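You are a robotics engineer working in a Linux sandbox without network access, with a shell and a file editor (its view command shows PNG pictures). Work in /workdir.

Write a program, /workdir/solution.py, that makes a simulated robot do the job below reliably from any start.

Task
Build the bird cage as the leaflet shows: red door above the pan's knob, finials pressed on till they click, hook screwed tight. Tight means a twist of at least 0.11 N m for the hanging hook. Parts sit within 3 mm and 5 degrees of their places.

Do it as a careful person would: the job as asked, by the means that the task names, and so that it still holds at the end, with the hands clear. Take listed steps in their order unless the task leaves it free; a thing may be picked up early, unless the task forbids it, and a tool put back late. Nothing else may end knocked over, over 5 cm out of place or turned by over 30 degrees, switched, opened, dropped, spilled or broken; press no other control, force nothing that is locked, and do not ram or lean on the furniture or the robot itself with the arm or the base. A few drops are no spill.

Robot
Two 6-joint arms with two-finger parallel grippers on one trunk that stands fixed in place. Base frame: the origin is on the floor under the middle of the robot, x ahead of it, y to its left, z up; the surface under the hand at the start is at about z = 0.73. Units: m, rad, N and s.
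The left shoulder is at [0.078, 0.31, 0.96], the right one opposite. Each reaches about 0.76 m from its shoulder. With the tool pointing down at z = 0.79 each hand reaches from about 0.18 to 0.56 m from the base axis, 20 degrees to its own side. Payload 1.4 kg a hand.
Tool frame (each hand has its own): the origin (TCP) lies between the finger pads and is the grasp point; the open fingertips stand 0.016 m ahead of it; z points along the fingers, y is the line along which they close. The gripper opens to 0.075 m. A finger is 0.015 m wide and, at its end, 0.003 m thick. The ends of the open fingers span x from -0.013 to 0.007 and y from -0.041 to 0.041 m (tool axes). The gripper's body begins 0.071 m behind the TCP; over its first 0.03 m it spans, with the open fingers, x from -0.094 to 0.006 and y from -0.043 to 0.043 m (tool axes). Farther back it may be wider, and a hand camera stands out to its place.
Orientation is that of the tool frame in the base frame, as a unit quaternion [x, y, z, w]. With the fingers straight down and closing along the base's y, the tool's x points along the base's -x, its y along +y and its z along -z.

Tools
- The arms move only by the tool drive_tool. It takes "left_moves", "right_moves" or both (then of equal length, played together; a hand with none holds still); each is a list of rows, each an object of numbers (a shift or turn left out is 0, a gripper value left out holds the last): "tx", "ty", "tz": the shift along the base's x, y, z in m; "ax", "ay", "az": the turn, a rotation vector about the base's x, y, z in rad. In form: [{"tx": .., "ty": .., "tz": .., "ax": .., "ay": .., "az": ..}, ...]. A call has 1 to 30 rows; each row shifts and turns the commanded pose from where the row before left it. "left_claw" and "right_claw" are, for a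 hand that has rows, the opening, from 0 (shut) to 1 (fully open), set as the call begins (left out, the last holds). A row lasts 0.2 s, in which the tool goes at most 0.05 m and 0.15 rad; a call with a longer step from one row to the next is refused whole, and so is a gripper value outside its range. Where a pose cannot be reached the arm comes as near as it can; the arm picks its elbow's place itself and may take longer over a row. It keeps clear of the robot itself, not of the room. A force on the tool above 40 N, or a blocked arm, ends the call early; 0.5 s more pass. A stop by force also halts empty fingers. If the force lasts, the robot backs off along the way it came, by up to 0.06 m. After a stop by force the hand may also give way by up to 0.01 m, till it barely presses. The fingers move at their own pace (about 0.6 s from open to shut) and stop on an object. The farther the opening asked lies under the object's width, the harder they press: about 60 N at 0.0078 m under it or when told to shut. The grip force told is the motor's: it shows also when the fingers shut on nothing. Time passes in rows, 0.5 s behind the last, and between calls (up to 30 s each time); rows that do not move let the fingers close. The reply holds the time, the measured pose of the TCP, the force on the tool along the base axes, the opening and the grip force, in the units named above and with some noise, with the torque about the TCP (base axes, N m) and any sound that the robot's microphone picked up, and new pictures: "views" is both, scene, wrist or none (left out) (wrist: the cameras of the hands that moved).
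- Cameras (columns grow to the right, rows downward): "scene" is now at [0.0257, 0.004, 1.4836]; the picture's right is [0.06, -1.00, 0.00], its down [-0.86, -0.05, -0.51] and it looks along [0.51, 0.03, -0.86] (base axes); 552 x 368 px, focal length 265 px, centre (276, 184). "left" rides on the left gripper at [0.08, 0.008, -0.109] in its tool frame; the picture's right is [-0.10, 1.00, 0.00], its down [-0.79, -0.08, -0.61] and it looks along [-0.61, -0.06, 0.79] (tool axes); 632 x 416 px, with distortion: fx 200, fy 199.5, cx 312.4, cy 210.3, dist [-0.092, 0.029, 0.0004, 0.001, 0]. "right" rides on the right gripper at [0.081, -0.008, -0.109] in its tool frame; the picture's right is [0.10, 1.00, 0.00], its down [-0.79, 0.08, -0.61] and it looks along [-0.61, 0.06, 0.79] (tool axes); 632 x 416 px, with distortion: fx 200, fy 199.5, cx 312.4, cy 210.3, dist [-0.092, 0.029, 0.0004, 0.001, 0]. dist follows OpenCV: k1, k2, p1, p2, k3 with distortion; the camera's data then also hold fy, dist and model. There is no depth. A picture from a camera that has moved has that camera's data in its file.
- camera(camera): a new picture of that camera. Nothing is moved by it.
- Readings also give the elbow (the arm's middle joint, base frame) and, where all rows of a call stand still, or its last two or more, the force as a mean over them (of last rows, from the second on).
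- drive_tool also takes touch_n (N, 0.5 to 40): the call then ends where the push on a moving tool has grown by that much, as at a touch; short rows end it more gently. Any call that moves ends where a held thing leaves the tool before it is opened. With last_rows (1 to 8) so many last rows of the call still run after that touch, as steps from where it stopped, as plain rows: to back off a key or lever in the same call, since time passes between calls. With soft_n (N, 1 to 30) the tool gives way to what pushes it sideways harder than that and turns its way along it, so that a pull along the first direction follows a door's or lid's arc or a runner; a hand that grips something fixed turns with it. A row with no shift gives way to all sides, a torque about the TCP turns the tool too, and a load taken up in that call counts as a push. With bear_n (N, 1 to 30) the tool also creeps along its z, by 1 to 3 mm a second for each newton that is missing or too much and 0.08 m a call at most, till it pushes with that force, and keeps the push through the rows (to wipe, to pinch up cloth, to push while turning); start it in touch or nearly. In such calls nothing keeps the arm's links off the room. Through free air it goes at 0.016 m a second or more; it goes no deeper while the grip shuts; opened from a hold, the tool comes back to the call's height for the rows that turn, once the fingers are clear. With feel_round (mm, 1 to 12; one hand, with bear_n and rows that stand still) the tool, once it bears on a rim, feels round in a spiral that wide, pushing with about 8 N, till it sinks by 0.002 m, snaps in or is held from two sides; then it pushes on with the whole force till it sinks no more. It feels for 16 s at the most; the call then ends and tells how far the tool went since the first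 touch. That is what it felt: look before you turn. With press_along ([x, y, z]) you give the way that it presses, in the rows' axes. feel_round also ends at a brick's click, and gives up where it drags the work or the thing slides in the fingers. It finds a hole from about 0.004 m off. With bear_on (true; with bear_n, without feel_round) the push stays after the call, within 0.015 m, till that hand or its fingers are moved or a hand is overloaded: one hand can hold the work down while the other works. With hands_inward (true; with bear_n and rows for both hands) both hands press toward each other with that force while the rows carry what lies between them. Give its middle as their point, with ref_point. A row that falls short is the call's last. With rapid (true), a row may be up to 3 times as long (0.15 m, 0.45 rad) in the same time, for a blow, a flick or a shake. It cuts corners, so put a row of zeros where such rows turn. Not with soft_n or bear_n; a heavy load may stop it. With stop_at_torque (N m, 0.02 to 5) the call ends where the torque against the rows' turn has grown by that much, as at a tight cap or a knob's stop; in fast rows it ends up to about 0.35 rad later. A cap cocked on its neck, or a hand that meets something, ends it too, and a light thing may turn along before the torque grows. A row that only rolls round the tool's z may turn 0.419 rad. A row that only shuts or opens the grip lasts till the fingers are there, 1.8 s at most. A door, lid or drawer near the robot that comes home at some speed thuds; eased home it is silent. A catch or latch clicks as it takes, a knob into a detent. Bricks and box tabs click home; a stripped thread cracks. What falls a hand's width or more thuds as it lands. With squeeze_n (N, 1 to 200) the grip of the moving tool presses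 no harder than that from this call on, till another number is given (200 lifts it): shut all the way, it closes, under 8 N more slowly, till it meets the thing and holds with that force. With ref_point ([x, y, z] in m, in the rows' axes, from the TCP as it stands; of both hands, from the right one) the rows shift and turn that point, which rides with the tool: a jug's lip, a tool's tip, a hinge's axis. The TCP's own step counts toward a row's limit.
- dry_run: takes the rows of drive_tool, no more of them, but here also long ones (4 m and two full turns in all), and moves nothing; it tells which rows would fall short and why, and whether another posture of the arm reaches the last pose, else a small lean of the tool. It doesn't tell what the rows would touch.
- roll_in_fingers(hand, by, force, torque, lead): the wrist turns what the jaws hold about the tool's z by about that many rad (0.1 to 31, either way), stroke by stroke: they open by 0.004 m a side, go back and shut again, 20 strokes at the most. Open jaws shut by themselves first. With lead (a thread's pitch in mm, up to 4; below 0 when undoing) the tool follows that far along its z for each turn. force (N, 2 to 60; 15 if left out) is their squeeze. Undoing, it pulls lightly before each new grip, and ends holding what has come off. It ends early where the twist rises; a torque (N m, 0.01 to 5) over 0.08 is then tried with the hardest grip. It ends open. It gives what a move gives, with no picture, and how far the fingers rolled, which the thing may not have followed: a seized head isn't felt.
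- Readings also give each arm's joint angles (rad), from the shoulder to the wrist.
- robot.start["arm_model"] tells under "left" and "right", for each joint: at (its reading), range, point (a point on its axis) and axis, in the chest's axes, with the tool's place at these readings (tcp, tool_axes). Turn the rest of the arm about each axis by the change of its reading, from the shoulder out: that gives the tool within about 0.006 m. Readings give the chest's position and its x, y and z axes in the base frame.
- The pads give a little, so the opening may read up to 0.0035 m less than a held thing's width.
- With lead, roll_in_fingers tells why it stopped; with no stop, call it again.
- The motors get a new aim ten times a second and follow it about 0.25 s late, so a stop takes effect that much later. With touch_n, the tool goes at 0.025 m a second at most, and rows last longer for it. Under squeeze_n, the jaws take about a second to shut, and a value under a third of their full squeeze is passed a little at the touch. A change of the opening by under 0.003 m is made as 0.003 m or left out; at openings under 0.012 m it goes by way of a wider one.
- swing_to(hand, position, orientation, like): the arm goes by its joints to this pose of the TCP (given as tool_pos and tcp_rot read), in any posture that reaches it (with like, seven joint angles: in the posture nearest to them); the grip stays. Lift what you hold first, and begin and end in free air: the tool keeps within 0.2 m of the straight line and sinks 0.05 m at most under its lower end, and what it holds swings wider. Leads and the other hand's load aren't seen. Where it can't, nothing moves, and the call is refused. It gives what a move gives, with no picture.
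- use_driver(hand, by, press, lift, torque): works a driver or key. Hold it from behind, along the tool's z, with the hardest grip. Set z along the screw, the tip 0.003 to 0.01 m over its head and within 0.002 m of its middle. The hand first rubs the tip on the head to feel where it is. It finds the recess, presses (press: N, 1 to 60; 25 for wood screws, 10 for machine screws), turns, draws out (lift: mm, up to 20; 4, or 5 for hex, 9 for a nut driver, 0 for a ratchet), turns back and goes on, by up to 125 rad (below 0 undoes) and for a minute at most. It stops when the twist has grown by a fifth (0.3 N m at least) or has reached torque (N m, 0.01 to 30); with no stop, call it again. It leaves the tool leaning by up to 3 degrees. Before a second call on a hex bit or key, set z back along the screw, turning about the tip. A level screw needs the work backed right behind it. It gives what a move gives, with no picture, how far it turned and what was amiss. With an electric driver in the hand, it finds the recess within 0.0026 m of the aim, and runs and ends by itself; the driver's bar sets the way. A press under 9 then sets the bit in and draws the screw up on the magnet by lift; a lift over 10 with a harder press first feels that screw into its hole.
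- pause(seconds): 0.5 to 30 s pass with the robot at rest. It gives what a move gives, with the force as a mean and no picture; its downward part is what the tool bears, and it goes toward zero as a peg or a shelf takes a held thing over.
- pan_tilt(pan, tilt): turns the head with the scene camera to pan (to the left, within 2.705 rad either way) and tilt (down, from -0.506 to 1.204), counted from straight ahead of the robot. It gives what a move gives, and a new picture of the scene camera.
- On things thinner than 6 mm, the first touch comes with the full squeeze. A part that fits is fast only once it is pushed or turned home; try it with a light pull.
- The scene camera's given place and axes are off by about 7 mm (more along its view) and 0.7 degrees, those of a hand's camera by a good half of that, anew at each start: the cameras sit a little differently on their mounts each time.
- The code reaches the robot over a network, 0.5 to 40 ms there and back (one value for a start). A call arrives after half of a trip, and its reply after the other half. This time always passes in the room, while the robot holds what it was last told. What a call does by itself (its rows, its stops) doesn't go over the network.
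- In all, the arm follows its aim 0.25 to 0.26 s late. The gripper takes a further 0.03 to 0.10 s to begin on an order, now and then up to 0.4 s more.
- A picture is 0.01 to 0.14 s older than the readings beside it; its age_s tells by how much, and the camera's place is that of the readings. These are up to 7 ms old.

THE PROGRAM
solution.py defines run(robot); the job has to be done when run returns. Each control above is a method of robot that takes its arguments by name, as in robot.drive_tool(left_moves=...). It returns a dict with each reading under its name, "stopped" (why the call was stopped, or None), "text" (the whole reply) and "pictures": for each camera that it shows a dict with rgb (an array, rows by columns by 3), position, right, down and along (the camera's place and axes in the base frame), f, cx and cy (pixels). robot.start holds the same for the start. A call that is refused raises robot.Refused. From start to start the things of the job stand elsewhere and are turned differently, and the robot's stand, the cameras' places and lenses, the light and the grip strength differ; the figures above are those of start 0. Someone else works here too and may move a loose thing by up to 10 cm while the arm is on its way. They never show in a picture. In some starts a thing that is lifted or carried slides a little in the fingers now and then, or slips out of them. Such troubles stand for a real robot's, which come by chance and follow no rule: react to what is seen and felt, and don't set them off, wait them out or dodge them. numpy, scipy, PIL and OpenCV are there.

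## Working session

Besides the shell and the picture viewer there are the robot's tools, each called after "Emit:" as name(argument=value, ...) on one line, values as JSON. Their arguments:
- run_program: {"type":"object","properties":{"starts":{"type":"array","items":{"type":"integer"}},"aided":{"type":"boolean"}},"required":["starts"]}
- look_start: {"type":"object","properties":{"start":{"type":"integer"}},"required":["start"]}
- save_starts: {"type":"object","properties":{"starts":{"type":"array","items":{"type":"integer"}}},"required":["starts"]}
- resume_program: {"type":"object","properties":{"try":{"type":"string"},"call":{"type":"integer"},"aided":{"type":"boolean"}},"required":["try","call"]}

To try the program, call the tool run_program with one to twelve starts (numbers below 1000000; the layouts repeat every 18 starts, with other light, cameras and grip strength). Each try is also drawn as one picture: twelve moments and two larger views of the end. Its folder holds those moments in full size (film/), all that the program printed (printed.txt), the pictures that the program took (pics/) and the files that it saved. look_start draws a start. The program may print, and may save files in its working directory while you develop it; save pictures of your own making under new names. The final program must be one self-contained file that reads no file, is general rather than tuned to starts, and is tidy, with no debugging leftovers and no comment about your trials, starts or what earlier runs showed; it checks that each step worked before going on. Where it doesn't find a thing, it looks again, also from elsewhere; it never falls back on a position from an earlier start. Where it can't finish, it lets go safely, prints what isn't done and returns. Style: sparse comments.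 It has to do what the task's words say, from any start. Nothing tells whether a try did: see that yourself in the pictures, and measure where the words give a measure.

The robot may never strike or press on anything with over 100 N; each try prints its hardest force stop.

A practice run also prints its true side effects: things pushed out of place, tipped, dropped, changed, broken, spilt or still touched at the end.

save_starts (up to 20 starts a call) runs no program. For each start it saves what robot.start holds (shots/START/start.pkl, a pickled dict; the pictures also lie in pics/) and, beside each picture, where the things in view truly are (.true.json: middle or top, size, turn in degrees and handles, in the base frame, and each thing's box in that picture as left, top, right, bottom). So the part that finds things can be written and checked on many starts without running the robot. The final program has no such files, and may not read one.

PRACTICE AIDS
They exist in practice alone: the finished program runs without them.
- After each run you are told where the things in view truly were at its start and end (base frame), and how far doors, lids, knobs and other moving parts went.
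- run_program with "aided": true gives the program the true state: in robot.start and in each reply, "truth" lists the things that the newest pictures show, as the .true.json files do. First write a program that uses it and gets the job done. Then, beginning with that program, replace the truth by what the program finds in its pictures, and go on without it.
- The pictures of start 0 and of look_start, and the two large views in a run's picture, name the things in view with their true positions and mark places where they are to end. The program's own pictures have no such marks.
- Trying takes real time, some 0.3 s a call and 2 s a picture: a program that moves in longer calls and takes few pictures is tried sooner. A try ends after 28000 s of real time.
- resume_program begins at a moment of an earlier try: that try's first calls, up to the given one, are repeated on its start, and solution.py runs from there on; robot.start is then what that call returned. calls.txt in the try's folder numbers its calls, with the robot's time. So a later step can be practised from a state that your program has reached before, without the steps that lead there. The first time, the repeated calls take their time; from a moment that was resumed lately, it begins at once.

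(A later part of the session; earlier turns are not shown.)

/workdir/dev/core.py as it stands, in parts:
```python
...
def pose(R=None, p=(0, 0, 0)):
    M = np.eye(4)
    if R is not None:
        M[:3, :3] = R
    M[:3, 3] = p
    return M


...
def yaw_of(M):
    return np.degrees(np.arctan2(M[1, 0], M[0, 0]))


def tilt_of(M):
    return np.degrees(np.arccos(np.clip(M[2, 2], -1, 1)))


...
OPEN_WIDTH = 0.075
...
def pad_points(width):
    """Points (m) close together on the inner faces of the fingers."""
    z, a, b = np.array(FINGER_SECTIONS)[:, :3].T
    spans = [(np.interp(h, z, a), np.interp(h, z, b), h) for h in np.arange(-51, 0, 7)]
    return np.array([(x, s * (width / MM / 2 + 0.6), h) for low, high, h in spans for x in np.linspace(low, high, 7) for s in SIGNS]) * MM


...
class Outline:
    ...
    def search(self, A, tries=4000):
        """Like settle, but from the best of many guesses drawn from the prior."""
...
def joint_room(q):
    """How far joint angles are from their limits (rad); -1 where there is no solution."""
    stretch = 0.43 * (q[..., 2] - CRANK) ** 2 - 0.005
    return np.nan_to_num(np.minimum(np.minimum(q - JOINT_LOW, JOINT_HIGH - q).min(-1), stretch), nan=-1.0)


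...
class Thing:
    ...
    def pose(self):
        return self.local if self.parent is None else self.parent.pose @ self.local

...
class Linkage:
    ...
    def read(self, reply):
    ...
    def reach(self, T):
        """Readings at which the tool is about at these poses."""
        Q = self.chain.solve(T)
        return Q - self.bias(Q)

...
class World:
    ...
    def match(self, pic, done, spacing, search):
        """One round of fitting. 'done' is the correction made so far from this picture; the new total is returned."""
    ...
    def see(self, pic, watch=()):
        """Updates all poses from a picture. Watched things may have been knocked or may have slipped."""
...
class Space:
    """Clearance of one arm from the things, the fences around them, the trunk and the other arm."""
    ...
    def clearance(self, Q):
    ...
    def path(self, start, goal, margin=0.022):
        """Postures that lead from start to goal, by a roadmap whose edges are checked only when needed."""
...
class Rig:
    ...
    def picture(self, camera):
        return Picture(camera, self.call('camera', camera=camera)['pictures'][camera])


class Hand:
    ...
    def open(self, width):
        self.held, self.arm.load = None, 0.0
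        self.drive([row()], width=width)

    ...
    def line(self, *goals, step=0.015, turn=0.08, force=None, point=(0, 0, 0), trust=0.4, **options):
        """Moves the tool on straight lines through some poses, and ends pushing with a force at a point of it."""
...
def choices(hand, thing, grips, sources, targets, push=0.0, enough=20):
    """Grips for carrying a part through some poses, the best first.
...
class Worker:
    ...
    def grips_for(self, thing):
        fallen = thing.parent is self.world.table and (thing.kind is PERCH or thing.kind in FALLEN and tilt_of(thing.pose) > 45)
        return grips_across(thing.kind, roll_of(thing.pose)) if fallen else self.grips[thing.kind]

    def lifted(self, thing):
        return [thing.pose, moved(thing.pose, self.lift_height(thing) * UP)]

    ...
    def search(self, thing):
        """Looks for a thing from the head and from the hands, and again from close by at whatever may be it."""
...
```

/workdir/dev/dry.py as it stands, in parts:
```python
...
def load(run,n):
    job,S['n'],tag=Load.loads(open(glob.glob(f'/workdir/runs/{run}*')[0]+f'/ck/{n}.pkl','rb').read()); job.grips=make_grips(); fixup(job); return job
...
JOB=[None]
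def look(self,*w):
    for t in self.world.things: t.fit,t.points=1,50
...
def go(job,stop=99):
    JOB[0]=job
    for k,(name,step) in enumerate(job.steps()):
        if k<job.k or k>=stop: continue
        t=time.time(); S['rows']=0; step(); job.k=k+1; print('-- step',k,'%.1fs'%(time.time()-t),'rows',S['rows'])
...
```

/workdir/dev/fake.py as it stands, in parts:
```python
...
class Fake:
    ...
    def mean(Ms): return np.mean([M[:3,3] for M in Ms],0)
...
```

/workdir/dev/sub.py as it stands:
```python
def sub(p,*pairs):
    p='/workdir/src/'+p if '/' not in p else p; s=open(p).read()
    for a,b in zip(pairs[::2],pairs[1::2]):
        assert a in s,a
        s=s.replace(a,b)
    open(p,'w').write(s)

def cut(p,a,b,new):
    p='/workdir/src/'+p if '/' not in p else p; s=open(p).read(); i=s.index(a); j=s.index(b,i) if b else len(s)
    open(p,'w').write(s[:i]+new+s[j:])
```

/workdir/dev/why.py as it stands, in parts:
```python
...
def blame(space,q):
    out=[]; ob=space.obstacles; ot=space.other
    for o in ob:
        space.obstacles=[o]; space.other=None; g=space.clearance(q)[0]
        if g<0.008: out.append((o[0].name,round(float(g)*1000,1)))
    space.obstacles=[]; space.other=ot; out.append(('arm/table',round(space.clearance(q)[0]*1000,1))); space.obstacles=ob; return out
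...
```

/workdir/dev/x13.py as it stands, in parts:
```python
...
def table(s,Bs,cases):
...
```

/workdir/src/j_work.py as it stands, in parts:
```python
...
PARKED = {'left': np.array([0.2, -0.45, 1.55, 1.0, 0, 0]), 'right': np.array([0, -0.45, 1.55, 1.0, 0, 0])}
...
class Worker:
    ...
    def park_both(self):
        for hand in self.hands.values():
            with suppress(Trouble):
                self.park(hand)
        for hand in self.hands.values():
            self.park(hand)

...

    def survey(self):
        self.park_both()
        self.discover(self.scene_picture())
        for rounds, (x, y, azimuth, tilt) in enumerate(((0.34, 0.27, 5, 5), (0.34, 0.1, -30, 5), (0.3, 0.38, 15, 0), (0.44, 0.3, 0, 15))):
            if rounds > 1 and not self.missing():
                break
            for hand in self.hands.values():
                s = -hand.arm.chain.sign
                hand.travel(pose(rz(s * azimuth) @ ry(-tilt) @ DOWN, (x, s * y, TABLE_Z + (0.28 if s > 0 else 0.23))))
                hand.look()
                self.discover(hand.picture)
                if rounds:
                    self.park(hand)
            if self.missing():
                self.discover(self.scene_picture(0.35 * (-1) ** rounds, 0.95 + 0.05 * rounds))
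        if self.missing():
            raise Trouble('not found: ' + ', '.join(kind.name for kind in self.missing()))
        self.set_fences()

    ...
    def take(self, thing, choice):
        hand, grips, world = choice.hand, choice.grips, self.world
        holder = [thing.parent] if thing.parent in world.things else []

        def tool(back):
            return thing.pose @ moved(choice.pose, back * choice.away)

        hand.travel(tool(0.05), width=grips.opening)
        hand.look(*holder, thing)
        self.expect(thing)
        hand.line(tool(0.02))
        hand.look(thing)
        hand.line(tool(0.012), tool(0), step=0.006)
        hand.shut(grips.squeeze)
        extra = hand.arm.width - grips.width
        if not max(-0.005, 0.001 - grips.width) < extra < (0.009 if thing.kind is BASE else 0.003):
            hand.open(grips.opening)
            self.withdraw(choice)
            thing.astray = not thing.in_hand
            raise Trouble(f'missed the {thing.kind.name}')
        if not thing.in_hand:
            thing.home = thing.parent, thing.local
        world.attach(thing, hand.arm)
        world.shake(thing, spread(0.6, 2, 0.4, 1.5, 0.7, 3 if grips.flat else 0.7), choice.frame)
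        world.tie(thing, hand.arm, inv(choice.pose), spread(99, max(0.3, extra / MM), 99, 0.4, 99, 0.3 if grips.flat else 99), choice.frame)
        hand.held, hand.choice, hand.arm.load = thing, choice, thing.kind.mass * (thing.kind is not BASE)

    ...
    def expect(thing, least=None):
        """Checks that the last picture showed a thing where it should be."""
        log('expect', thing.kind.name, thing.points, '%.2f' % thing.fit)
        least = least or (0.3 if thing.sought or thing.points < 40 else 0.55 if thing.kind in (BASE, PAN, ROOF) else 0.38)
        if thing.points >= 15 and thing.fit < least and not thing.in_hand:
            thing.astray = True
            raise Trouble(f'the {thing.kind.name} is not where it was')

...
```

```bash
cd /workdir; cat dev/drops.py dev/why.py; cat src/f_find.py; sed -n 1,110p src/g_plan.py
```

```text
"""Practice only: lets go of a part on purpose, to exercise the recovery."""
PENDING=[]
_pu=Worker.pick_up
def pu(self,thing,choice):
    _pu(self,thing,choice)
    if thing.kind not in PENDING: return
    PENDING.remove(thing.kind); rng=np.random.default_rng(S['n']*7+int(thing.pose[0,3]*1e5)); hand=choice.hand; w=self.world
    a,b=thing.pose[:3,3],self.one(BASE).pose[:3,3]
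    for _ in range(400):
        d=np.r_[(b-a)[:2]*rng.uniform(0,.55)+rng.normal(0,.04,2),rng.uniform(.0,.13)]
        R=rot(np.radians(rng.normal(0,9,3))); T=pose(R@hand.pose[:3,:3],hand.pose[:3,3]+d); X=T@thing.local
        P=apply(X,thing.kind.points); P[:,2]=TABLE_Z+.004
        if thing.kind in (FINIAL,HOOK) and room_for(P,w.of_kind(ROOF,BASE),thing)<.035: continue
        if P[:,0].min()<self.front+.03: continue
        q=hand.arm.aim(T)
        if joint_room(q)>.1 and Space(w,hand.arm,hand.arm.width).clearance(q)[0]>.02: break
    hand.travel(T); log('DROPPING',thing.kind.name,thing.pose[:3,3]*1000)
    hand.line(moved(T,np.r_[unit((b-a)[:2])*.03,.01]),step=.012,width=choice.grips.opening); hand.lose()
Worker.pick_up=pu
import sys; sys.path.insert(0,'/workdir/dev')
from dry import *
import io,contextlib
def blame(space,q):
    out=[]; ob=space.obstacles; ot=space.other
    for o in ob:
        space.obstacles=[o]; space.other=None; g=space.clearance(q)[0]
        if g<0.008: out.append((o[0].name,round(float(g)*1000,1)))
    space.obstacles=[]; space.other=ot; out.append(('arm/table',round(space.clearance(q)[0]*1000,1))); space.obstacles=ob; return out
_path=Space.path
def path(self,a,b,**k):
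    r=_path(self,a,b,**k)
    if r is None: print('NO PATH',self.arm.side,'from',self.arm.chain.tool(a)[:3,3]*1000,np.round(a,2).tolist(),blame(self,a),'to',self.arm.chain.tool(b)[:3,3]*1000,np.round(b,2).tolist(),blame(self,b),file=sys.stderr)
    return r
Space.path=path
if __name__=='__main__':
  for s in eval(sys.argv[1]):
    job=load('fake',s); out=[]; core.log=lambda *a:out.append(a)
    try:
        with contextlib.redirect_stdout(io.StringIO()): go(job)
    except Trouble as e:
        print(s,job.k,e,[a for a in out if a[0]=='fit'][-1],[f.name for f in traceback.extract_tb(e.__traceback__)][2:])
        open(f'/workdir/runs/fake/ck/{100+s}.pkl','wb').write(Dump.dumps((job,0,'fail')))


# ---------------------------------------------------------------- finding things on the table

class Pattern:
    """Coloured points on a thing and on what it holds, and points around it where its main colour must end."""

    def __init__(self, members):
        self.members = members
        kind, upright = members[0][0], tilt_of(members[0][1]) < 45
        self.turns = kind.turns if upright else 1
        rng = np.random.default_rng(0)
        corners = np.concatenate([apply(M, k.mesh.corners) for k, M in self.members])
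        low, high = corners.min(0), corners.max(0)
        points, stuffs, slopes = [], [], []
        for azimuth in range(45, 360, 90):
            eye = pose(rz(azimuth) @ rx(170 if kind is RACK else 155)) @ shift(0, 0, -1)
            seen = apply(inv(eye), corners)
            seen = seen[:, :2] / seen[:, 2:]
            xy = rng.uniform(seen.min(0), seen.max(0), (1500, 2))
            depth, _, stuff, normal = cast(xy, [(k.mesh, inv(eye) @ M) for k, M in self.members])
            points.append(apply(eye, np.c_[xy, np.ones(len(xy))] * depth[:, None]))
            stuffs.append(stuff)
            slopes.append(normal @ eye[2, :3])
        points, stuffs, slopes = map(np.concatenate, (points, stuffs, slopes))
        if kind is CUP and not upright:
            stuffs = np.where((stuffs == CHINA) & (slopes > 0.6) & (points[:, 2] > 0.02), IVORY, ANY)
        elif kind in (CUP, RACK):
            stuffs[points[:, 2] < high[2] - (0.0005 if kind is CUP else 0.012)] = ANY
        present = [s for s in np.unique(stuffs) if s not in (ANY, SLATE) and (stuffs == s).sum() > 8]
        share = np.sqrt([(stuffs == s).sum() for s in present])
        pick = np.concatenate([rng.choice(np.flatnonzero(stuffs == s), int(n)) for s, n in zip(present, 100 * share / share.sum())])
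        main = present[share.argmax()]
        own = points[stuffs == main]
        around = np.c_[rng.uniform(low[:2] - 0.03, high[:2] + 0.03, (2000, 2)), np.zeros(2000)]
        gap = cdist(around[:, :2], own[:1500, :2]).min(1)
        around = around[(gap > 0.008) & (gap < (0.04 if kind is RACK else 0.02))][:50]
        around[:, 2] = np.percentile(own[:, 2], 80)
        order = rng.permutation(len(pick) + len(around))
        self.points = np.r_[points[pick], around][order]
        self.stuff = np.r_[stuffs[pick], np.full(len(around), main)][order]
        self.outside = order >= len(pick)
        self.size = np.linalg.norm(high[:2] - low[:2]) / 2


class Finder:
    """Searches a picture for a pattern: on the bare table, or also on top of other things if the part was dropped."""

    def __init__(self, world, pic, dropped=False):
        self.world, self.pic, self.dropped = world, pic, dropped
        self.view = inv(world.camera_pose(pic))
        self.ground = world.table.pose
        scale = pic.f[0] / (1.15 * (world.camera_pose(pic)[2, 3] - TABLE_Z))
        tone = tones(cv2.GaussianBlur(pic.rgb, (0, 0), 0.7))
        light, chroma = np.ascontiguousarray(tone[..., 2]), tone[..., 0] + 1j * tone[..., 1]

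        def bump(size):
            side = min(2 * int(size * scale / 2) + 3, 61)
            return cv2.morphologyEx(light, cv2.MORPH_TOPHAT, cv2.getStructuringElement(cv2.MORPH_ELLIPSE, (side, side)))

        grey = np.clip(2 - np.abs(chroma) / 0.15, 0, 1)
        self.maps = np.zeros((len(COLOUR_TABLE),) + light.shape, np.float32)
        for stuff in (WOOD, CANE, BRASS, BEECH):
            pure = complex(*COLOURS[stuff][:2])
            self.maps[stuff] = np.clip(np.abs(chroma) / abs(pure) / 0.4 - 0.3, 0, 1) * np.exp(-(np.angle(chroma / pure) / 0.45) ** 4)
        self.maps[CHINA] = grey * np.clip(bump(0.014) / 0.25 - 0.15, 0, 1)
        self.maps[IVORY] = grey * np.clip(bump(0.05) / 0.4 - 0.4, 0, 1)
        self.maps[STEEL] = grey * np.clip((-tone[..., 0] - tone[..., 1]) / 0.08, 0, 1)
        self.maps[:, [0, -1]] = self.maps[:, :, [0, -1]] = 0

    def unexplained(self, others):
        """The colour maps without what the arms hide and what other things account for."""
        bodies = [(t.kind.mesh, t.pose) for t in others] + [b for arm in self.world.arms.values() for b in arm.bodies()]
        maps = self.maps.copy()
        for family in ([WOOD, CANE, BRASS, BEECH], [CHINA, IVORY, STEEL]):
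            mask = np.zeros(maps.shape[1:], np.uint8)
            for mesh, M in bodies:
                quads = apply(self.view @ M, mesh.quads[np.isin(mesh.stuff, family + [BLACK, ANY])])
                for quad in np.rint(self.pic.project(quads[quads[..., 2].min(1) > 0.01])).astype(np.int32):
                    cv2.fillConvexPoly(mask, quad, 1)
            maps[family] = np.minimum(maps[family], 1 - 0.85 * cv2.dilate(mask, np.ones((3, 3))))
        return maps

    def colour_score(self, pattern, places, count, maps):
        M = self.view @ self.ground
        P, stuff, outside = pattern.points[:count].astype(np.float32), pattern.stuff[:count], pattern.outside[:count]
        label = np.where(outside, -1, stuff)
        groups = (label[:, None] == np.unique(label)).astype(np.float32)
        scores = []
        for part in np.array_split(places.astype(np.float32), len(places) // 8000 + 1):
            x, y, z, yaw = part.T[..., None]
            c, s = np.cos(np.radians(yaw)), np.sin(np.radians(yaw))
            Q = np.stack([x + c * P[:, 0] - s * P[:, 1], y + s * P[:, 0] + c * P[:, 1], z + P[:, 2]], -1)
            uv = np.clip(np.rint(self.pic.project(apply(M, Q))), 0, self.pic.size - 1).astype(int)
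            value = maps[stuff, uv[..., 1], uv[..., 0]]
            value = np.where(outside, 1 - (value if self.dropped else self.maps[stuff, uv[..., 1], uv[..., 0]]), value)
            scores.append(np.exp(np.log(value @ (groups / groups.sum(0)) + 0.03) @ groups.mean(0)))
        return np.concatenate(scores)

    def footing(self, low, high, step, others):
        """Points of a grid, within a rectangle and within the picture, on which a thing could stand."""
        grid = np.stack(np.meshgrid(np.arange(low[0], high[0], step), np.arange(low[1], high[1], step), [0]), -1).reshape(-1, 3)
        top = np.zeros(len(grid))
        for thing in others:
            kind, M = thing.kind, inv(self.ground) @ thing.pose
            over = (np.abs(apply(inv(M), grid)[:, None] - kind.centres) < kind.halves + 0.008)[..., :2].all(2)
            top = np.maximum(top, (over * (M[2, 3] + kind.centres[:, 2] + kind.halves[:, 2])).max(1))
        grid[:, 2] = top
        return grid[self.pic.inside(self.pic.project(apply(self.view @ self.ground, grid))) & (self.dropped | (top == 0))]

    def candidates(self, pattern, low, high, others, yaws, keep=10):
        """Best places by colour."""
        fine = self.unexplained(others)
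        coarse = np.array([cv2.blur(cv2.dilate(m, np.ones((3, 3))), (3, 3)) for m in fine])
        step, turns = np.clip(pattern.size / 7, 0.003, 0.011), pattern.turns
        grid = self.footing(low, high, step, others)
        if not len(grid):
            return []
        if yaws is None or not turns:
            yaws = np.arange(0, 360 / turns, 10) if turns else [0]
        places = np.concatenate([np.c_[grid, np.full(len(grid), yaw)] for yaw in yaws])
        places = places[np.argsort(-self.colour_score(pattern, places, 30, coarse))[:8000]]
        rng, jitter = np.random.default_rng(0), np.array([step, step, 0, 10 * (turns > 0)]) / 2
        for scale, count, maps in ((1, 800, coarse), (0.6, 400, fine), (0.3, 400, fine)):
            places = places[np.argsort(-self.colour_score(pattern, places, None, maps))]
            cells = np.unique(np.floor(places / (jitter * 2 + 1e-9)), axis=0, return_index=True)[1]
            places = places[np.sort(cells)[:count]]
            places = np.r_[places, np.repeat(places, 6, 0) + rng.normal(size=(6 * len(places), 4)) * jitter * scale]
        scores, found = self.colour_score(pattern, places, None, fine), []
        while len(found) < keep and scores.max() > 0.3:
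            k = scores.argmax()
            found.append((scores[k], self.ground @ pose(rz(places[k, 3]), places[k, :3])))
            scores[(np.linalg.norm(places[:, :2] - places[k, :2], axis=1) < 0.015) & (np.abs(wrap(places[:, 3] - places[k, 3])) < 12)] = 0
        return found

    def edge_score(self, members, X):
        """Share of the edges that are found, after settling the pose on them."""
        sd = spread(4, 4, 1.5, 4, 4, 5) if self.dropped else spread(4, 4, 0.5, 0.2, 0.2, 3)
        share = 0.0
        for scale in (1, 0.4):
            o = Outline(self.pic, [(k.mesh, self.view @ X @ M) for k, M in members], range(len(members)), 2)
            if len(o.uv) < 12:
                return 0.0, X
            A = o.gain @ adjoint(self.view @ X) * sd * scale
            o.scan(np.clip(3 * np.linalg.norm(A, axis=1).max(), 4, 30))
            z = o.search(A, 600)
            share, X = o.agree(A @ z).mean(), X @ twist(z * sd * scale)
        return share, X

    def find(self, pattern, low, high, others, yaws=None):
        """Score of the likeliest place, and the pose of the pattern's first member there."""
        found = [(0.0, None, 0, 0)]
        for colour, X in self.candidates(pattern, low, high, others, yaws):
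            edges, X = self.edge_score(pattern.members, X)
            found.append(((colour + edges) / 2, X @ pattern.members[0][1], colour, edges))
        return max(found, key=lambda f: f[0])


# ---------------------------------------------------------------- keeping clear

FAR = 0.04
NO_POINTS = np.zeros((0, 3))
JOINT_SPAN = np.array([0.5, 0.45, 0.4, 0.25, 0.2, 0.12])
TRUNK = Kind('trunk', box(0, 1, 0, 1, 0, 1, ANY), [(-300, 172, -450, 450, 0, 930), (-100, 80, -60, 60, 900, 1600)], 1)


def link_balls(points):
    """Balls along the upper arm, forearm and wrist; points as Chain.frames gives them."""
    S, E, P, W = (points[..., k, :] for k in (1, 2, 3, 4))
    centres = [S + t * (E - S) for t in (0.1, 0.4, 0.7, 1)] + [E + t * (P - E) for t in (0.25, 0.5, 0.75, 1)] + [W]
    return np.stack(centres, -2), np.array([0.06, 0.06, 0.06, 0.06, 0.055, 0.05, 0.05, 0.05, 0.047])


def load_points(world, arm):
    """Points on whatever a hand carries, in the tool frame."""
    loads = [apply(inv(arm.pose) @ t.pose, t.kind.points) for t in world.things if t.rides_on(arm)]
    return np.concatenate(loads + [NO_POINTS])


def gaps_to(P, things, itself):
    """Distance of each point, up to FAR, from all things but one."""
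    gaps = np.full(len(P), FAR)
    for other in things:
        if other is not itself:
            local = apply(inv(other.pose), P)
            near = np.maximum(other.kind.low - local, local - other.kind.high).max(1) < gaps
            gaps[near] = np.minimum(gaps[near], other.kind.distance(local[near]))
    return gaps


def room_for(P, things, itself):
    return gaps_to(P, things, itself).min()


class Space:
    """Clearance of one arm from the things, the fences around them, the trunk and the other arm."""

    def __init__(self, world, arm, width, skip=(), load=None, alone=False):
        self.arm, self.floor, self.berth = arm, world.table.pose[2, 3], world.berth
        obstacles = [(t.kind, t.pose) for t in world.things if t not in skip and not t.rides_on(arm)]
        obstacles += [(kind, EYE) for kind in world.fences] + [(TRUNK, shift(world.berth, 0, world.berth))]
        self.obstacles = [(kind, inv(M), bounds(apply(M, list(product(*zip(kind.low, kind.high)))))) for kind, M in obstacles]
        load = load_points(world, arm) if load is None else load
        self.balls = np.r_[hand_balls(width), np.c_[load, np.zeros(len(load))]]
        self.other = None
        if not alone:
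            other = next(a for a in world.arms.values() if a is not arm)
            self.avoid(other, other.q, other.width)

    def avoid(self, other, q, width):
        T, points, _ = other.chain.frames(other.true_joints(q))
        hand, (links, radii) = hand_balls(width), link_balls(points)
        radii = np.r_[hand[:, 3], radii]
        self.other = np.r_[apply(T, hand[:, :3]), links], radii + (0.02 + self.berth) * (radii > 0)

    def clearance(self, Q):
        Q = np.atleast_2d(Q)
        T, points, _ = self.arm.chain.frames(Q + self.arm.bias(Q))
        links, link_radii = link_balls(points)
        P = np.concatenate([self.balls[:, :3] @ T[:, :3, :3].transpose(0, 2, 1) + T[:, None, :3, 3], links[:, 3:]], 1)
        radius = np.tile(np.r_[self.balls[:, 3], link_radii[3:]], len(Q))
        P = P.reshape(-1, 3)
        gap = np.minimum(P[:, 2] - radius - self.floor, FAR)
        columns = P.T.copy()

        def close_to(low, high):
            return np.flatnonzero(np.maximum(low[:, None] - columns, columns - high[:, None]).max(0) < gap + radius)

        for kind, M, limits in self.obstacles:
            if len(near := close_to(*limits)):
                gap[near] = np.minimum(gap[near], kind.distance(apply(M, P[near])) - radius[near])
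        if self.other is not None:
            centres, radii = self.other
            near = close_to(*bounds(np.r_[centres - radii[:, None], centres + radii[:, None]]))
            for part in np.array_split(near, len(near) // 4000 + 1):
                gap[part] = np.minimum(gap[part], (cdist(P[part], centres) - radii).min(1) - radius[part])
        return gap.reshape(len(Q), -1).min(1)

    def path(self, start, goal, margin=0.022):
        """Postures that lead from start to goal, by a roadmap whose edges are checked only when needed."""
        ends = np.array([start, goal])
        tight, widening = self.clearance(ends) - 0.002, 0.15

        def free(Q):
            away = np.linalg.norm((Q[:, None] - ends) * JOINT_SPAN, axis=2)
            return self.clearance(Q) >= np.minimum((tight + widening * away).min(1), margin)

        def edge_free(a, b):
            Q = np.linspace(a, b, 3 + int(np.linalg.norm((b - a) * JOINT_SPAN) / 0.012))
            return free(Q[2::4] if len(Q) > 8 else Q[1:2]).all() and free(Q).all()

        def shortened(Q):
            k = next(k for k in range(len(Q) - 1, 0, -1) if k == 1 or edge_free(Q[0], Q[k]))
            return [Q[k]] + (shortened(Q[k:]) if k < len(Q) - 1 else [])

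        if edge_free(start, goal):
            return [goal]
        rng = np.random.default_rng(0)
        exits = [self.arm.reach(moved(T, d * unit(up * UP - back * T[:3, 2] * (1, 1, flat))))
                 for T in (self.arm.chain.tool(self.arm.true_joints(q)) for q in ends)
                 for d in (0.03, 0.06, 0.1) for up, back, flat in ((1, 0, 1), (1, 1, 1), (0, 1, 1), (0.01, 1, 0))]
        for count, size, widening, power in ((150, 0.6, 0.15, 1), (200, 0.6, 0.03, 2), (500, 1.0, 0.03, 3), (1200, 1.6, 0.015, 3)):
            mix = np.clip(rng.uniform(-0.5, 1.5, (count, 1)), 0, 1)
            T = self.arm.chain.tool(start + mix * (goal - start))
            T[:, :3, 3] += size * rng.normal((-0.03, 0, 0.13), (0.07, 0.07, 0.1), (count, 3))
            T[:, :3, :3] = Rotation.from_rotvec(size * rng.normal(0, 0.3, (count, 3))).as_matrix() @ T[:, :3, :3]
```

```bash
cd /workdir; python3 - <<'E'
import glob,re,collections,numpy as np
D=collections.defaultdict(list)
for f in sorted(glob.glob('runs/02[2-5]_*/trace.txt')):
    L=open(f).read().split('\n')
    for i,l in enumerate(L[:-4]):
        m=re.match(r'\[(\d+)\] expect (.*) (\d+) ([\d.]+)$',l)
        if m and 'drive_tool' in L[i+1] and ' see ' in L[i+2] and 'drive_tool' in L[i+3] and 'squeeze' in L[i+4]:
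            n=re.search(m[2]+r':([\d.]+)/(\d+)',L[i+2])
            if n: D[m[2]].append((float(n[1]),int(n[2]),float(m[4]),int(m[3]),f[5:16],m[1]))
for k,v in D.items(): print(k,len(v),sorted(v)[:5])
E
```

```text
pan 44 [(0.3, 264, 0.79, 205, '025_start65', '16'), (0.6, 212, 0.68, 199, '023_start45', '15'), (0.61, 249, 0.65, 246, '024_start56', '49'), (0.64, 231, 0.67, 230, '022_start20', '43'), (0.64, 270, 0.69, 249, '023_start38', '56')]
base 45 [(0.74, 341, 0.78, 447, '023_start38', '29'), (0.79, 446, 0.83, 433, '022_start20', '96'), (0.8, 350, 0.81, 330, '024_start57', '85'), (0.8, 363, 0.82, 360, '024_start58', '54'), (0.8, 452, 0.83, 424, '022_start20', '108')]
grate 45 [(0.14, 1087, 0.76, 896, '025_start68', '55'), (0.71, 735, 0.78, 655, '025_start68', '88'), (0.71, 1112, 0.7, 1020, '023_start37', '64'), (0.72, 1099, 0.68, 969, '024_start55', '220'), (0.73, 731, 0.8, 646, '025_start68', '77')]
cup 108 [(0.35, 72, 0.45, 61, '025_start61', '139'), (0.45, 65, 0.52, 44, '025_start70', '182'), (0.49, 78, 0.55, 67, '025_start64', '149'), (0.5, 43, 0.38, 39, '025_start67', '186'), (0.5, 58, 0.49, 57, '023_start39', '103')]
post 129 [(0.34, 91, 0.56, 104, '024_start55', '364'), (0.49, 44, 0.83, 63, '023_start47', '201'), (0.49, 151, 0.59, 134, '024_start55', '375'), (0.51, 130, 0.72, 151, '025_start65', '240'), (0.55, 138, 0.75, 135, '025_start66', '259')]
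short panel 69 [(0.36, 99, 0.22, 65, '023_start36', '352'), (0.37, 111, 0.38, 143, '023_start46', '278'), (0.49, 89, 0.5, 74, '023_start36', '341'), (0.52, 229, 0.62, 159, '024_start59', '336'), (0.53, 180, 0.59, 140, '024_start58', '297')]
perch 47 [(0.8, 46, 0.79, 43, '024_start53', '377'), (0.87, 49, 0.94, 46, '023_start37', '360'), (0.88, 46, 0.95, 69, '025_start64', '498'), (0.88, 50, 0.95, 83, '023_start41', '312'), (0.88, 59, 0.87, 55, '024_start50', '358')]
plain panel 19 [(0.78, 132, 0.88, 75, '023_start43', '386'), (0.85, 111, 0.9, 88, '023_start45', '390'), (0.85, 135, 0.98, 77, '024_start53', '402'), (0.85, 159, 0.91, 101, '024_start56', '426'), (0.88, 76, 0.92, 61, '023_start37', '382')]
door panel 18 [(0.82, 88, 0.84, 62, '023_start43', '416'), (0.84, 134, 0.87, 108, '024_start56', '457'), (0.84, 155, 0.88, 102, '024_start53', '433'), (0.86, 69, 0.84, 74, '023_start42', '420'), (0.86, 74, 0.89, 64, '022_start19', '382')]
roof 20 [(0.89, 290, 0.92, 276, '024_start49', '464'), (0.89, 301, 0.93, 294, '023_start43', '446'), (0.9, 295, 0.92, 279, '024_start53', '464'), (0.91, 350, 0.94, 314, '023_start37', '442'), (0.91, 356, 0.95, 324, '024_start58', '508')]
finial 122 [(0.11, 29, 0.47, 29, '025_start69', '428'), (0.29, 33, 0.66, 28, '023_start40', '474'), (0.35, 30, 0.86, 28, '024_start53', '512'), (0.35, 36, 0.55, 25, '024_start58', '556'), (0.37, 36, 0.7, 29, '022_start21', '499')]
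hook 36 [(0.3, 65, 0.52, 48, '025_start62', '380'), (0.51, 53, 0.58, 54, '025_start66', '439'), (0.6, 61, 0.69, 44, '025_start60', '350'), (0.7, 67, 0.77, 49, '025_start67', '465'), (0.73, 63, 0.94, 52, '025_start60', '403')]
```

```bash
cd /workdir; python3 - <<'E'
import sys; sys.path.insert(0,'dev')
from sub import *
sub('j_work.py','''    def survey(self):
        self.park_both()
''','''    def calibrate(self, hand):
        """Finds how a camera sits from the fingers, which stay sharp in the mean of pictures with different backgrounds."""
        pictures = []
        for pitch, roll in ((0, 0.7), (-0.2, -0.7), (0, 0)):
            hand.go(PARKED[hand.side] + (0, 0, 0, pitch, 0, roll), width=OPEN_WIDTH)
            pictures.append(self.rig.picture(hand.side))
        pictures[0].rgb = np.mean([pic.rgb for pic in pictures], 0)
        self.world.see(pictures[0])

    def survey(self):
        self.park_both()
        if not self.world.things:
            for hand in self.hands.values():
                self.calibrate(hand)
''','''        hand.line(tool(0.02))
        hand.look(thing)
''','''        least = 0.5 * thing.fit if thing.points > 40 else 0.2
        hand.line(tool(0.02))
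        hand.look(thing)
        self.expect(thing, least)
''')
E
python3 dev/build.py; cat dev/build.py; cat solution.py; cat dev/ad.sh; sed -n 1,200p dev/dry.py | head -90
```

```text
import glob
def source(): return ''.join(open(f).read() for f in sorted(glob.glob('/workdir/src/*.py')))
if __name__=='__main__': open('/workdir/dev/core.py','w').write(source())
import sys
sys.path.insert(0,'/workdir/dev')
from harness import *
CFG=eval(open('/workdir/dev/cfg.txt').read())
def run(robot):
    job=begin(robot,CFG.get('resume'))
    try:
        if CFG.get('exp'):
            exec(open('/workdir/dev/exp.py').read(),globals()); return experiment(job)
        for k,(name,step) in enumerate(job.steps()):
            if k<getattr(job,'k',0): continue
            if k>=CFG.get('stop',99): break
            job.k=k; job.attempt(step); job.k=k+1; checkpoint(job,f'step {k} done')
    except Exception:
        log(traceback.format_exc()); print(traceback.format_exc()[-400:])
(python3 dev/alldry.py "$1[0::2]" $2 > /tmp/a.txt 2>&1 &  sleep 3; python3 dev/alldry.py "$1[1::2]" $2 > /tmp/b.txt 2>&1; wait); cat /tmp/a.txt /tmp/b.txt | cut -c1-220 | sort -n
"""Offline: run steps from a checkpoint against a kinematic stand-in (no pictures)."""
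import sys,os; sys.path.insert(0,'/workdir/dev')
import build; src=build.source()
if src!=open('/workdir/dev/core.py').read(): open('/workdir/dev/core.py','w').write(src)
os.makedirs('/tmp/dry',exist_ok=True); os.chdir('/tmp/dry')
import harness; from harness import *
def load(run,n):
    job,S['n'],tag=Load.loads(open(glob.glob(f'/workdir/runs/{run}*')[0]+f'/ck/{n}.pkl','rb').read()); job.grips=make_grips(); fixup(job); return job
import glob
core.log=lambda *a:print(*a) if not str(a[0]).startswith('  ') else None
core.checkpoint=lambda *a:None
def follow(self,Q,pauses=(),trust=1,push=None,width=None,**k):
    self.goal=np.array(Q[-1]); self.arm.q=self.goal.copy(); S['rows']=S.get('rows',0)+len(Q)
    if width is not None: self.arm.width=width
    self.rig.heard='heard: snap'
    return not('stop_at_torque' in k and JOB[0].one(HOOK).local[2,3]<.0475)
def drive(self,rows,width=None,**k):
    self.torque=np.array([0,0,.3]); self.rig.heard='heard: snap'
    if width is not None:
        self.arm.width=width
        if width==0:
            t=min(self.world.things,key=lambda t:(t.kind not in JOB[0].grips,t.kind.distance(apply(inv(t.pose),self.pose[None,:3,3]))[0]))
            self.arm.width=JOB[0].grips[t.kind].width
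    return True
JOB=[None]
def look(self,*w):
    for t in self.world.things: t.fit,t.points=1,50
def tell_apart(self,pic):
    for t in self.undecided(): t.votes[t.kind,t.turned]+=20
    core.log('told')
Job.tell_apart=tell_apart; Job.notice_changes=lambda s:None
Hand.follow=follow; Hand.drive=drive; Hand.look=look
def go(job,stop=99):
    JOB[0]=job
    for k,(name,step) in enumerate(job.steps()):
        if k<job.k or k>=stop: continue
        t=time.time(); S['rows']=0; step(); job.k=k+1; print('-- step',k,'%.1fs'%(time.time()-t),'rows',S['rows'])
if __name__=='__main__': go(load(sys.argv[1],int(sys.argv[2])))
```

```bash
cd /workdir; cat dev/exp.py; cat > dev/x20.py <<'E'
from why import *
run,n=sys.argv[1],int(sys.argv[2]); job=load(run,n); JOB[0]=job
t=[t for t in job.world.things if t.kind.name==sys.argv[3] and t.parent is job.world.table and not t.seated and t.home][0]
print(t.pose[:3,3]*1000,tilt_of(t.pose),yaw_of(t.pose),job.world.table.pose[2,3], t.astray)
grips=job.grips_for(t)
for h in job.hands.values():
    cs=choices(h,t,grips,[],[(None,job.lifted(t))],enough=999); print(h.side,len(cs),len(grips.poses))
    sp=Space(job.world,h.arm,grips.opening,[t],pad_points(grips.width),alone=True)
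    Q=h.arm.reach(t.pose@grips.poses); ok=np.flatnonzero(joint_room(Q)>.03)
    g=sp.clearance(Q[ok]) if len(ok) else []
    for k in ok[np.argsort(-np.array(g))[:3]]: print('  ',k,round(joint_room(Q[k]),2),blame(sp,Q[k]))
E
for s in 60 61 66 70; do n=$(grep -m1 "TROUBLE no grip takes the perch" runs/025_start$s/trace.txt | sed 's/\[\([0-9]*\)\].*/\1/'); python3 dev/x20.py 025_start$s $n perch; done
```

```text
exec(open('/workdir/dev/drops.py').read(),globals())
def experiment(job):
    steps=list(job.steps())
    def do(name,f):
        try: job.attempt(f); log('RESULT',name,'ok')
        except Trouble as e:
            log('RESULT',name,'FAILED',e); job.give_up()
            for t in job.world.things:
                if t.astray or (t.parent is job.world.table and t.home and t.kind not in (BASE,PAN)): t.astray=False; t.seated=True
        checkpoint(job,name)
    for k in range(6): job.k=k; job.attempt(steps[k][1])
    for k,kind in ((6,CUP),(7,CUP),(8,POST)):
        PENDING[:]=[kind]; job.k=k; do(kind.name,steps[k][1])
    def move(t):
        def f():
            X=pose(None,(0.33,-0.2 if t.kind is not PERCH else 0.2,0.85))
            c=job.fetch(t,[(None,[X@T,moved(X@T,.03*UP)]) for T in HEADINGS[::3]])
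            if t.home[0] is job.world.table: job.put_back(c.hand)
        return f
    for t in job.world.of_kind(FINIAL)[:2]+job.world.of_kind(HOOK)+job.world.of_kind(PERCH)[:1]:
        PENDING[:]=[t.kind]; do(t.kind.name,move(t))
[534.7 266.7 729.5] 0.42366341827599524 12.991029694834598 0.7289779408696279 False
left 0 124
   112 0.19 [('roof', -3.2), ('base', -3.2), ('grate', -3.2), ('pan', -3.2), ('post block', -3.2), ('post', -3.2), ('post', -3.2), ('post', -3.2), ('post', -3.2), ('rack', -3.2), ('short panel', -6.8), ('short panel', -3.2), ('plain panel', -3.2), ('door panel', -3.2), ('perch rest', -3.2), ('perch', -3.2), ('strip', -3.2), ('finial', -3.2), ('finial', -3.2), ('finial', -3.2), ('finial', -3.2), ('hook', -3.2), ('cup', -3.2), ('cup', -3.2), ('fence', -3.2), ('fence', -3.2), ('fence', -3.2), ('fence', -3.2), ('trunk', -3.2), ('arm/table', np.float64(-3.2))]
   93 0.06 [('roof', -3.0), ('base', -3.0), ('grate', -3.0), ('pan', -3.0), ('post block', -3.0), ('post', -3.0), ('post', -3.0), ('post', -3.0), ('post', -3.0), ('rack', -3.0), ('short panel', -7.3), ('short panel', -3.0), ('plain panel', -3.0), ('door panel', -3.0), ('perch rest', -3.0), ('perch', -3.0), ('strip', -3.0), ('finial', -3.0), ('finial', -3.0), ('finial', -3.0), ('finial', -3.0), ('hook', -3.0), ('cup', -3.0), ('cup', -3.0), ('fence', -3.0), ('fence', -3.0), ('fence', -3.0), ('fence', -3.0), ('trunk', -3.0), ('arm/table', np.float64(-3.0))]
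   113 0.47 [('roof', -3.2), ('base', -3.2), ('grate', -3.2), ('pan', -3.2), ('post block', -3.2), ('post', -3.2), ('post', -3.2), ('post', -3.2), ('post', -3.2), ('rack', -3.2), ('short panel', -7.6), ('short panel', -3.2), ('plain panel', -3.2), ('door panel', -3.2), ('perch rest', -3.2), ('perch', -3.2), ('strip', -3.2), ('finial', -3.2), ('finial', -3.2), ('finial', -3.2), ('finial', -3.2), ('hook', -3.2), ('cup', -3.2), ('cup', -3.2), ('fence', -3.2), ('fence', -3.2), ('fence', -3.2), ('fence', -3.2), ('trunk', -3.2), ('arm/table', np.float64(-3.2))]
right 0 124
[516.8 160.2 730.9] 0.4687948098945945 15.307960193763398 0.7304024419551762 False
left 0 124
   1 0.05 [('roof', -1.8), ('base', -1.8), ('grate', -1.8), ('pan', -1.8), ('post block', -1.8), ('post', -1.8), ('post', -1.8), ('post', -1.8), ('post', -1.8), ('rack', -1.8), ('short panel', -1.8), ('short panel', -1.8), ('plain panel', -1.8), ('door panel', -1.8), ('perch rest', -1.8), ('perch', -1.8), ('strip', -1.8), ('finial', -1.8), ('finial', -1.8), ('finial', -1.8), ('finial', -1.8), ('hook', -1.8), ('cup', -1.8), ('cup', -1.8), ('fence', -1.8), ('fence', -1.8), ('fence', -1.8), ('fence', -1.8), ('trunk', -1.8), ('arm/table', np.float64(-1.8))]
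   2 0.28 [('roof', -1.8), ('base', -1.8), ('grate', -1.8), ('pan', -1.8), ('post block', -1.8), ('post', -1.8), ('post', -1.8), ('post', -1.8), ('post', -1.8), ('rack', -1.8), ('short panel', -1.8), ('short panel', -1.8), ('plain panel', -1.8), ('door panel', -1.8), ('perch rest', -1.8), ('perch', -1.8), ('strip', -1.8), ('finial', -1.8), ('finial', -1.8), ('finial', -1.8), ('finial', -1.8), ('hook', -1.8), ('cup', -1.8), ('cup', -1.8), ('fence', -1.8), ('fence', -1.8), ('fence', -1.8), ('fence', -1.8), ('trunk', -1.8), ('arm/table', np.float64(-1.8))]
   19 0.14 [('roof', -2.1), ('base', -2.1), ('grate', -2.1), ('pan', -2.1), ('post block', -2.1), ('post', -2.1), ('post', -2.1), ('post', -2.1), ('post', -2.1), ('rack', -2.1), ('short panel', -2.1), ('short panel', -2.1), ('plain panel', -2.1), ('door panel', -2.1), ('perch rest', -2.1), ('perch', -2.1), ('strip', -2.1), ('finial', -2.1), ('finial', -2.1), ('finial', -2.1), ('finial', -2.1), ('hook', -2.1), ('cup', -2.1), ('cup', -2.1), ('fence', -2.1), ('fence', -2.1), ('fence', -2.1), ('fence', -2.1), ('trunk', -2.1), ('arm/table', np.float64(-2.1))]
right 0 124
   6 0.15 [('roof', -2.1), ('base', -2.1), ('grate', -2.1), ('pan', -2.1), ('post block', -2.1), ('post', -2.1), ('post', -2.1), ('post', -2.1), ('post', -2.1), ('rack', -2.1), ('short panel', -2.1), ('short panel', -2.1), ('plain panel', -2.1), ('door panel', -2.1), ('perch rest', -2.1), ('perch', -2.1), ('strip', -2.1), ('finial', -2.1), ('finial', -2.1), ('finial', -2.1), ('finial', -2.1), ('hook', -2.1), ('cup', -2.1), ('cup', -2.1), ('fence', -2.1), ('fence', -2.1), ('fence', -2.1), ('fence', -2.1), ('trunk', -2.1), ('arm/table', np.float64(-2.1))]
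   7 0.39 [('roof', -2.1), ('base', -2.1), ('grate', -2.1), ('pan', -2.1), ('post block', -2.1), ('post', -2.1), ('post', -2.1), ('post', -2.1), ('post', -2.1), ('rack', -2.1), ('short panel', -2.1), ('short panel', -2.1), ('plain panel', -2.1), ('door panel', -2.1), ('perch rest', -2.1), ('perch', -2.1), ('strip', -2.1), ('finial', -2.1), ('finial', -2.1), ('finial', -2.1), ('finial', -2.1), ('hook', -2.1), ('cup', -2.1), ('cup', -2.1), ('fence', -2.1), ('fence', -2.1), ('fence', -2.1), ('fence', -2.1), ('trunk', -2.1), ('arm/table', np.float64(-2.1))]
   8 0.6 [('roof', -2.1), ('base', -2.1), ('grate', -2.1), ('pan', -2.1), ('post block', -2.1), ('post', -2.1), ('post', -2.1), ('post', -2.1), ('post', -2.1), ('rack', -2.1), ('short panel', -2.1), ('short panel', -2.1), ('plain panel', -2.1), ('door panel', -2.1), ('perch rest', -2.1), ('perch', -2.1), ('strip', -2.1), ('finial', -2.1), ('finial', -2.1), ('finial', -2.1), ('finial', -2.1), ('hook', -2.1), ('cup', -2.1), ('cup', -2.1), ('fence', -2.1), ('fence', -2.1), ('fence', -2.1), ('fence', -2.1), ('trunk', -2.1), ('arm/table', np.float64(-2.1))]
[552.3 -92.  733.7] 0.3227822631556459 26.05370827713783 0.7319884685991849 False
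left 0 124
right 0 124
   3 0.2 [('roof', -1.2), ('base', -1.2), ('grate', -1.2), ('pan', -1.2), ('post block', -1.2), ('post', -1.2), ('post', -1.2), ('post', -1.2), ('post', -1.2), ('rack', -1.2), ('short panel', -1.2), ('short panel', -1.2), ('plain panel', -1.2), ('door panel', -1.2), ('perch rest', -1.2), ('perch', -1.2), ('strip', -1.2), ('finial', -1.2), ('finial', -1.2), ('finial', -1.2), ('finial', -1.2), ('hook', -1.2), ('cup', -1.2), ('cup', -1.2), ('fence', -1.2), ('fence', -1.2), ('fence', -1.2), ('fence', -1.2), ('trunk', -1.2), ('arm/table', np.float64(-1.2))]
   21 0.33 [('roof', -1.3), ('base', -1.3), ('grate', -1.3), ('pan', -1.3), ('post block', -1.3), ('post', -1.3), ('post', -1.3), ('post', -1.3), ('post', -1.3), ('rack', -1.3), ('short panel', -1.3), ('short panel', -1.3), ('plain panel', -1.3), ('door panel', -1.3), ('perch rest', -1.3), ('perch', -1.3), ('strip', -1.3), ('finial', -1.3), ('finial', -1.3), ('finial', -1.3), ('finial', -1.3), ('hook', -1.3), ('cup', -1.3), ('cup', -1.3), ('fence', -1.3), ('fence', -1.3), ('fence', -1.3), ('fence', -1.3), ('trunk', -1.3), ('arm/table', np.float64(-1.3))]
   40 0.47 [('roof', -1.4), ('base', -1.4), ('grate', -1.4), ('pan', -1.4), ('post block', -1.4), ('post', -1.4), ('post', -1.4), ('post', -1.4), ('post', -1.4), ('rack', -1.4), ('short panel', -1.4), ('short panel', -1.4), ('plain panel', -1.4), ('door panel', -1.4), ('perch rest', -1.4), ('perch', -1.4), ('strip', -1.4), ('finial', -1.4), ('finial', -1.4), ('finial', -1.4), ('finial', -1.4), ('hook', -1.4), ('cup', -1.4), ('cup', -1.4), ('fence', -1.4), ('fence', -1.4), ('fence', -1.4), ('fence', -1.4), ('trunk', -1.4), ('arm/table', np.float64(-1.4))]Traceback (most recent call last):
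  File "/workdir/dev/x20.py", line 3, in <module>
    t=[t for t in job.world.things if t.kind.name==sys.argv[3] and t.parent is job.world.table and not t.seated and t.home][0]
      ~~~~~~~~~~~~~~~~~~~~~~~~~~~~~~~~~~~~~~~~~~~~~~~~~~~~~~~~~~~~~~~~~~~~~~~~~~~~~~~~~~~~~~~~~~~~~~~~~~~~~~~~~~~~~~~~~~~~~^^^
IndexError: list index out of range
```

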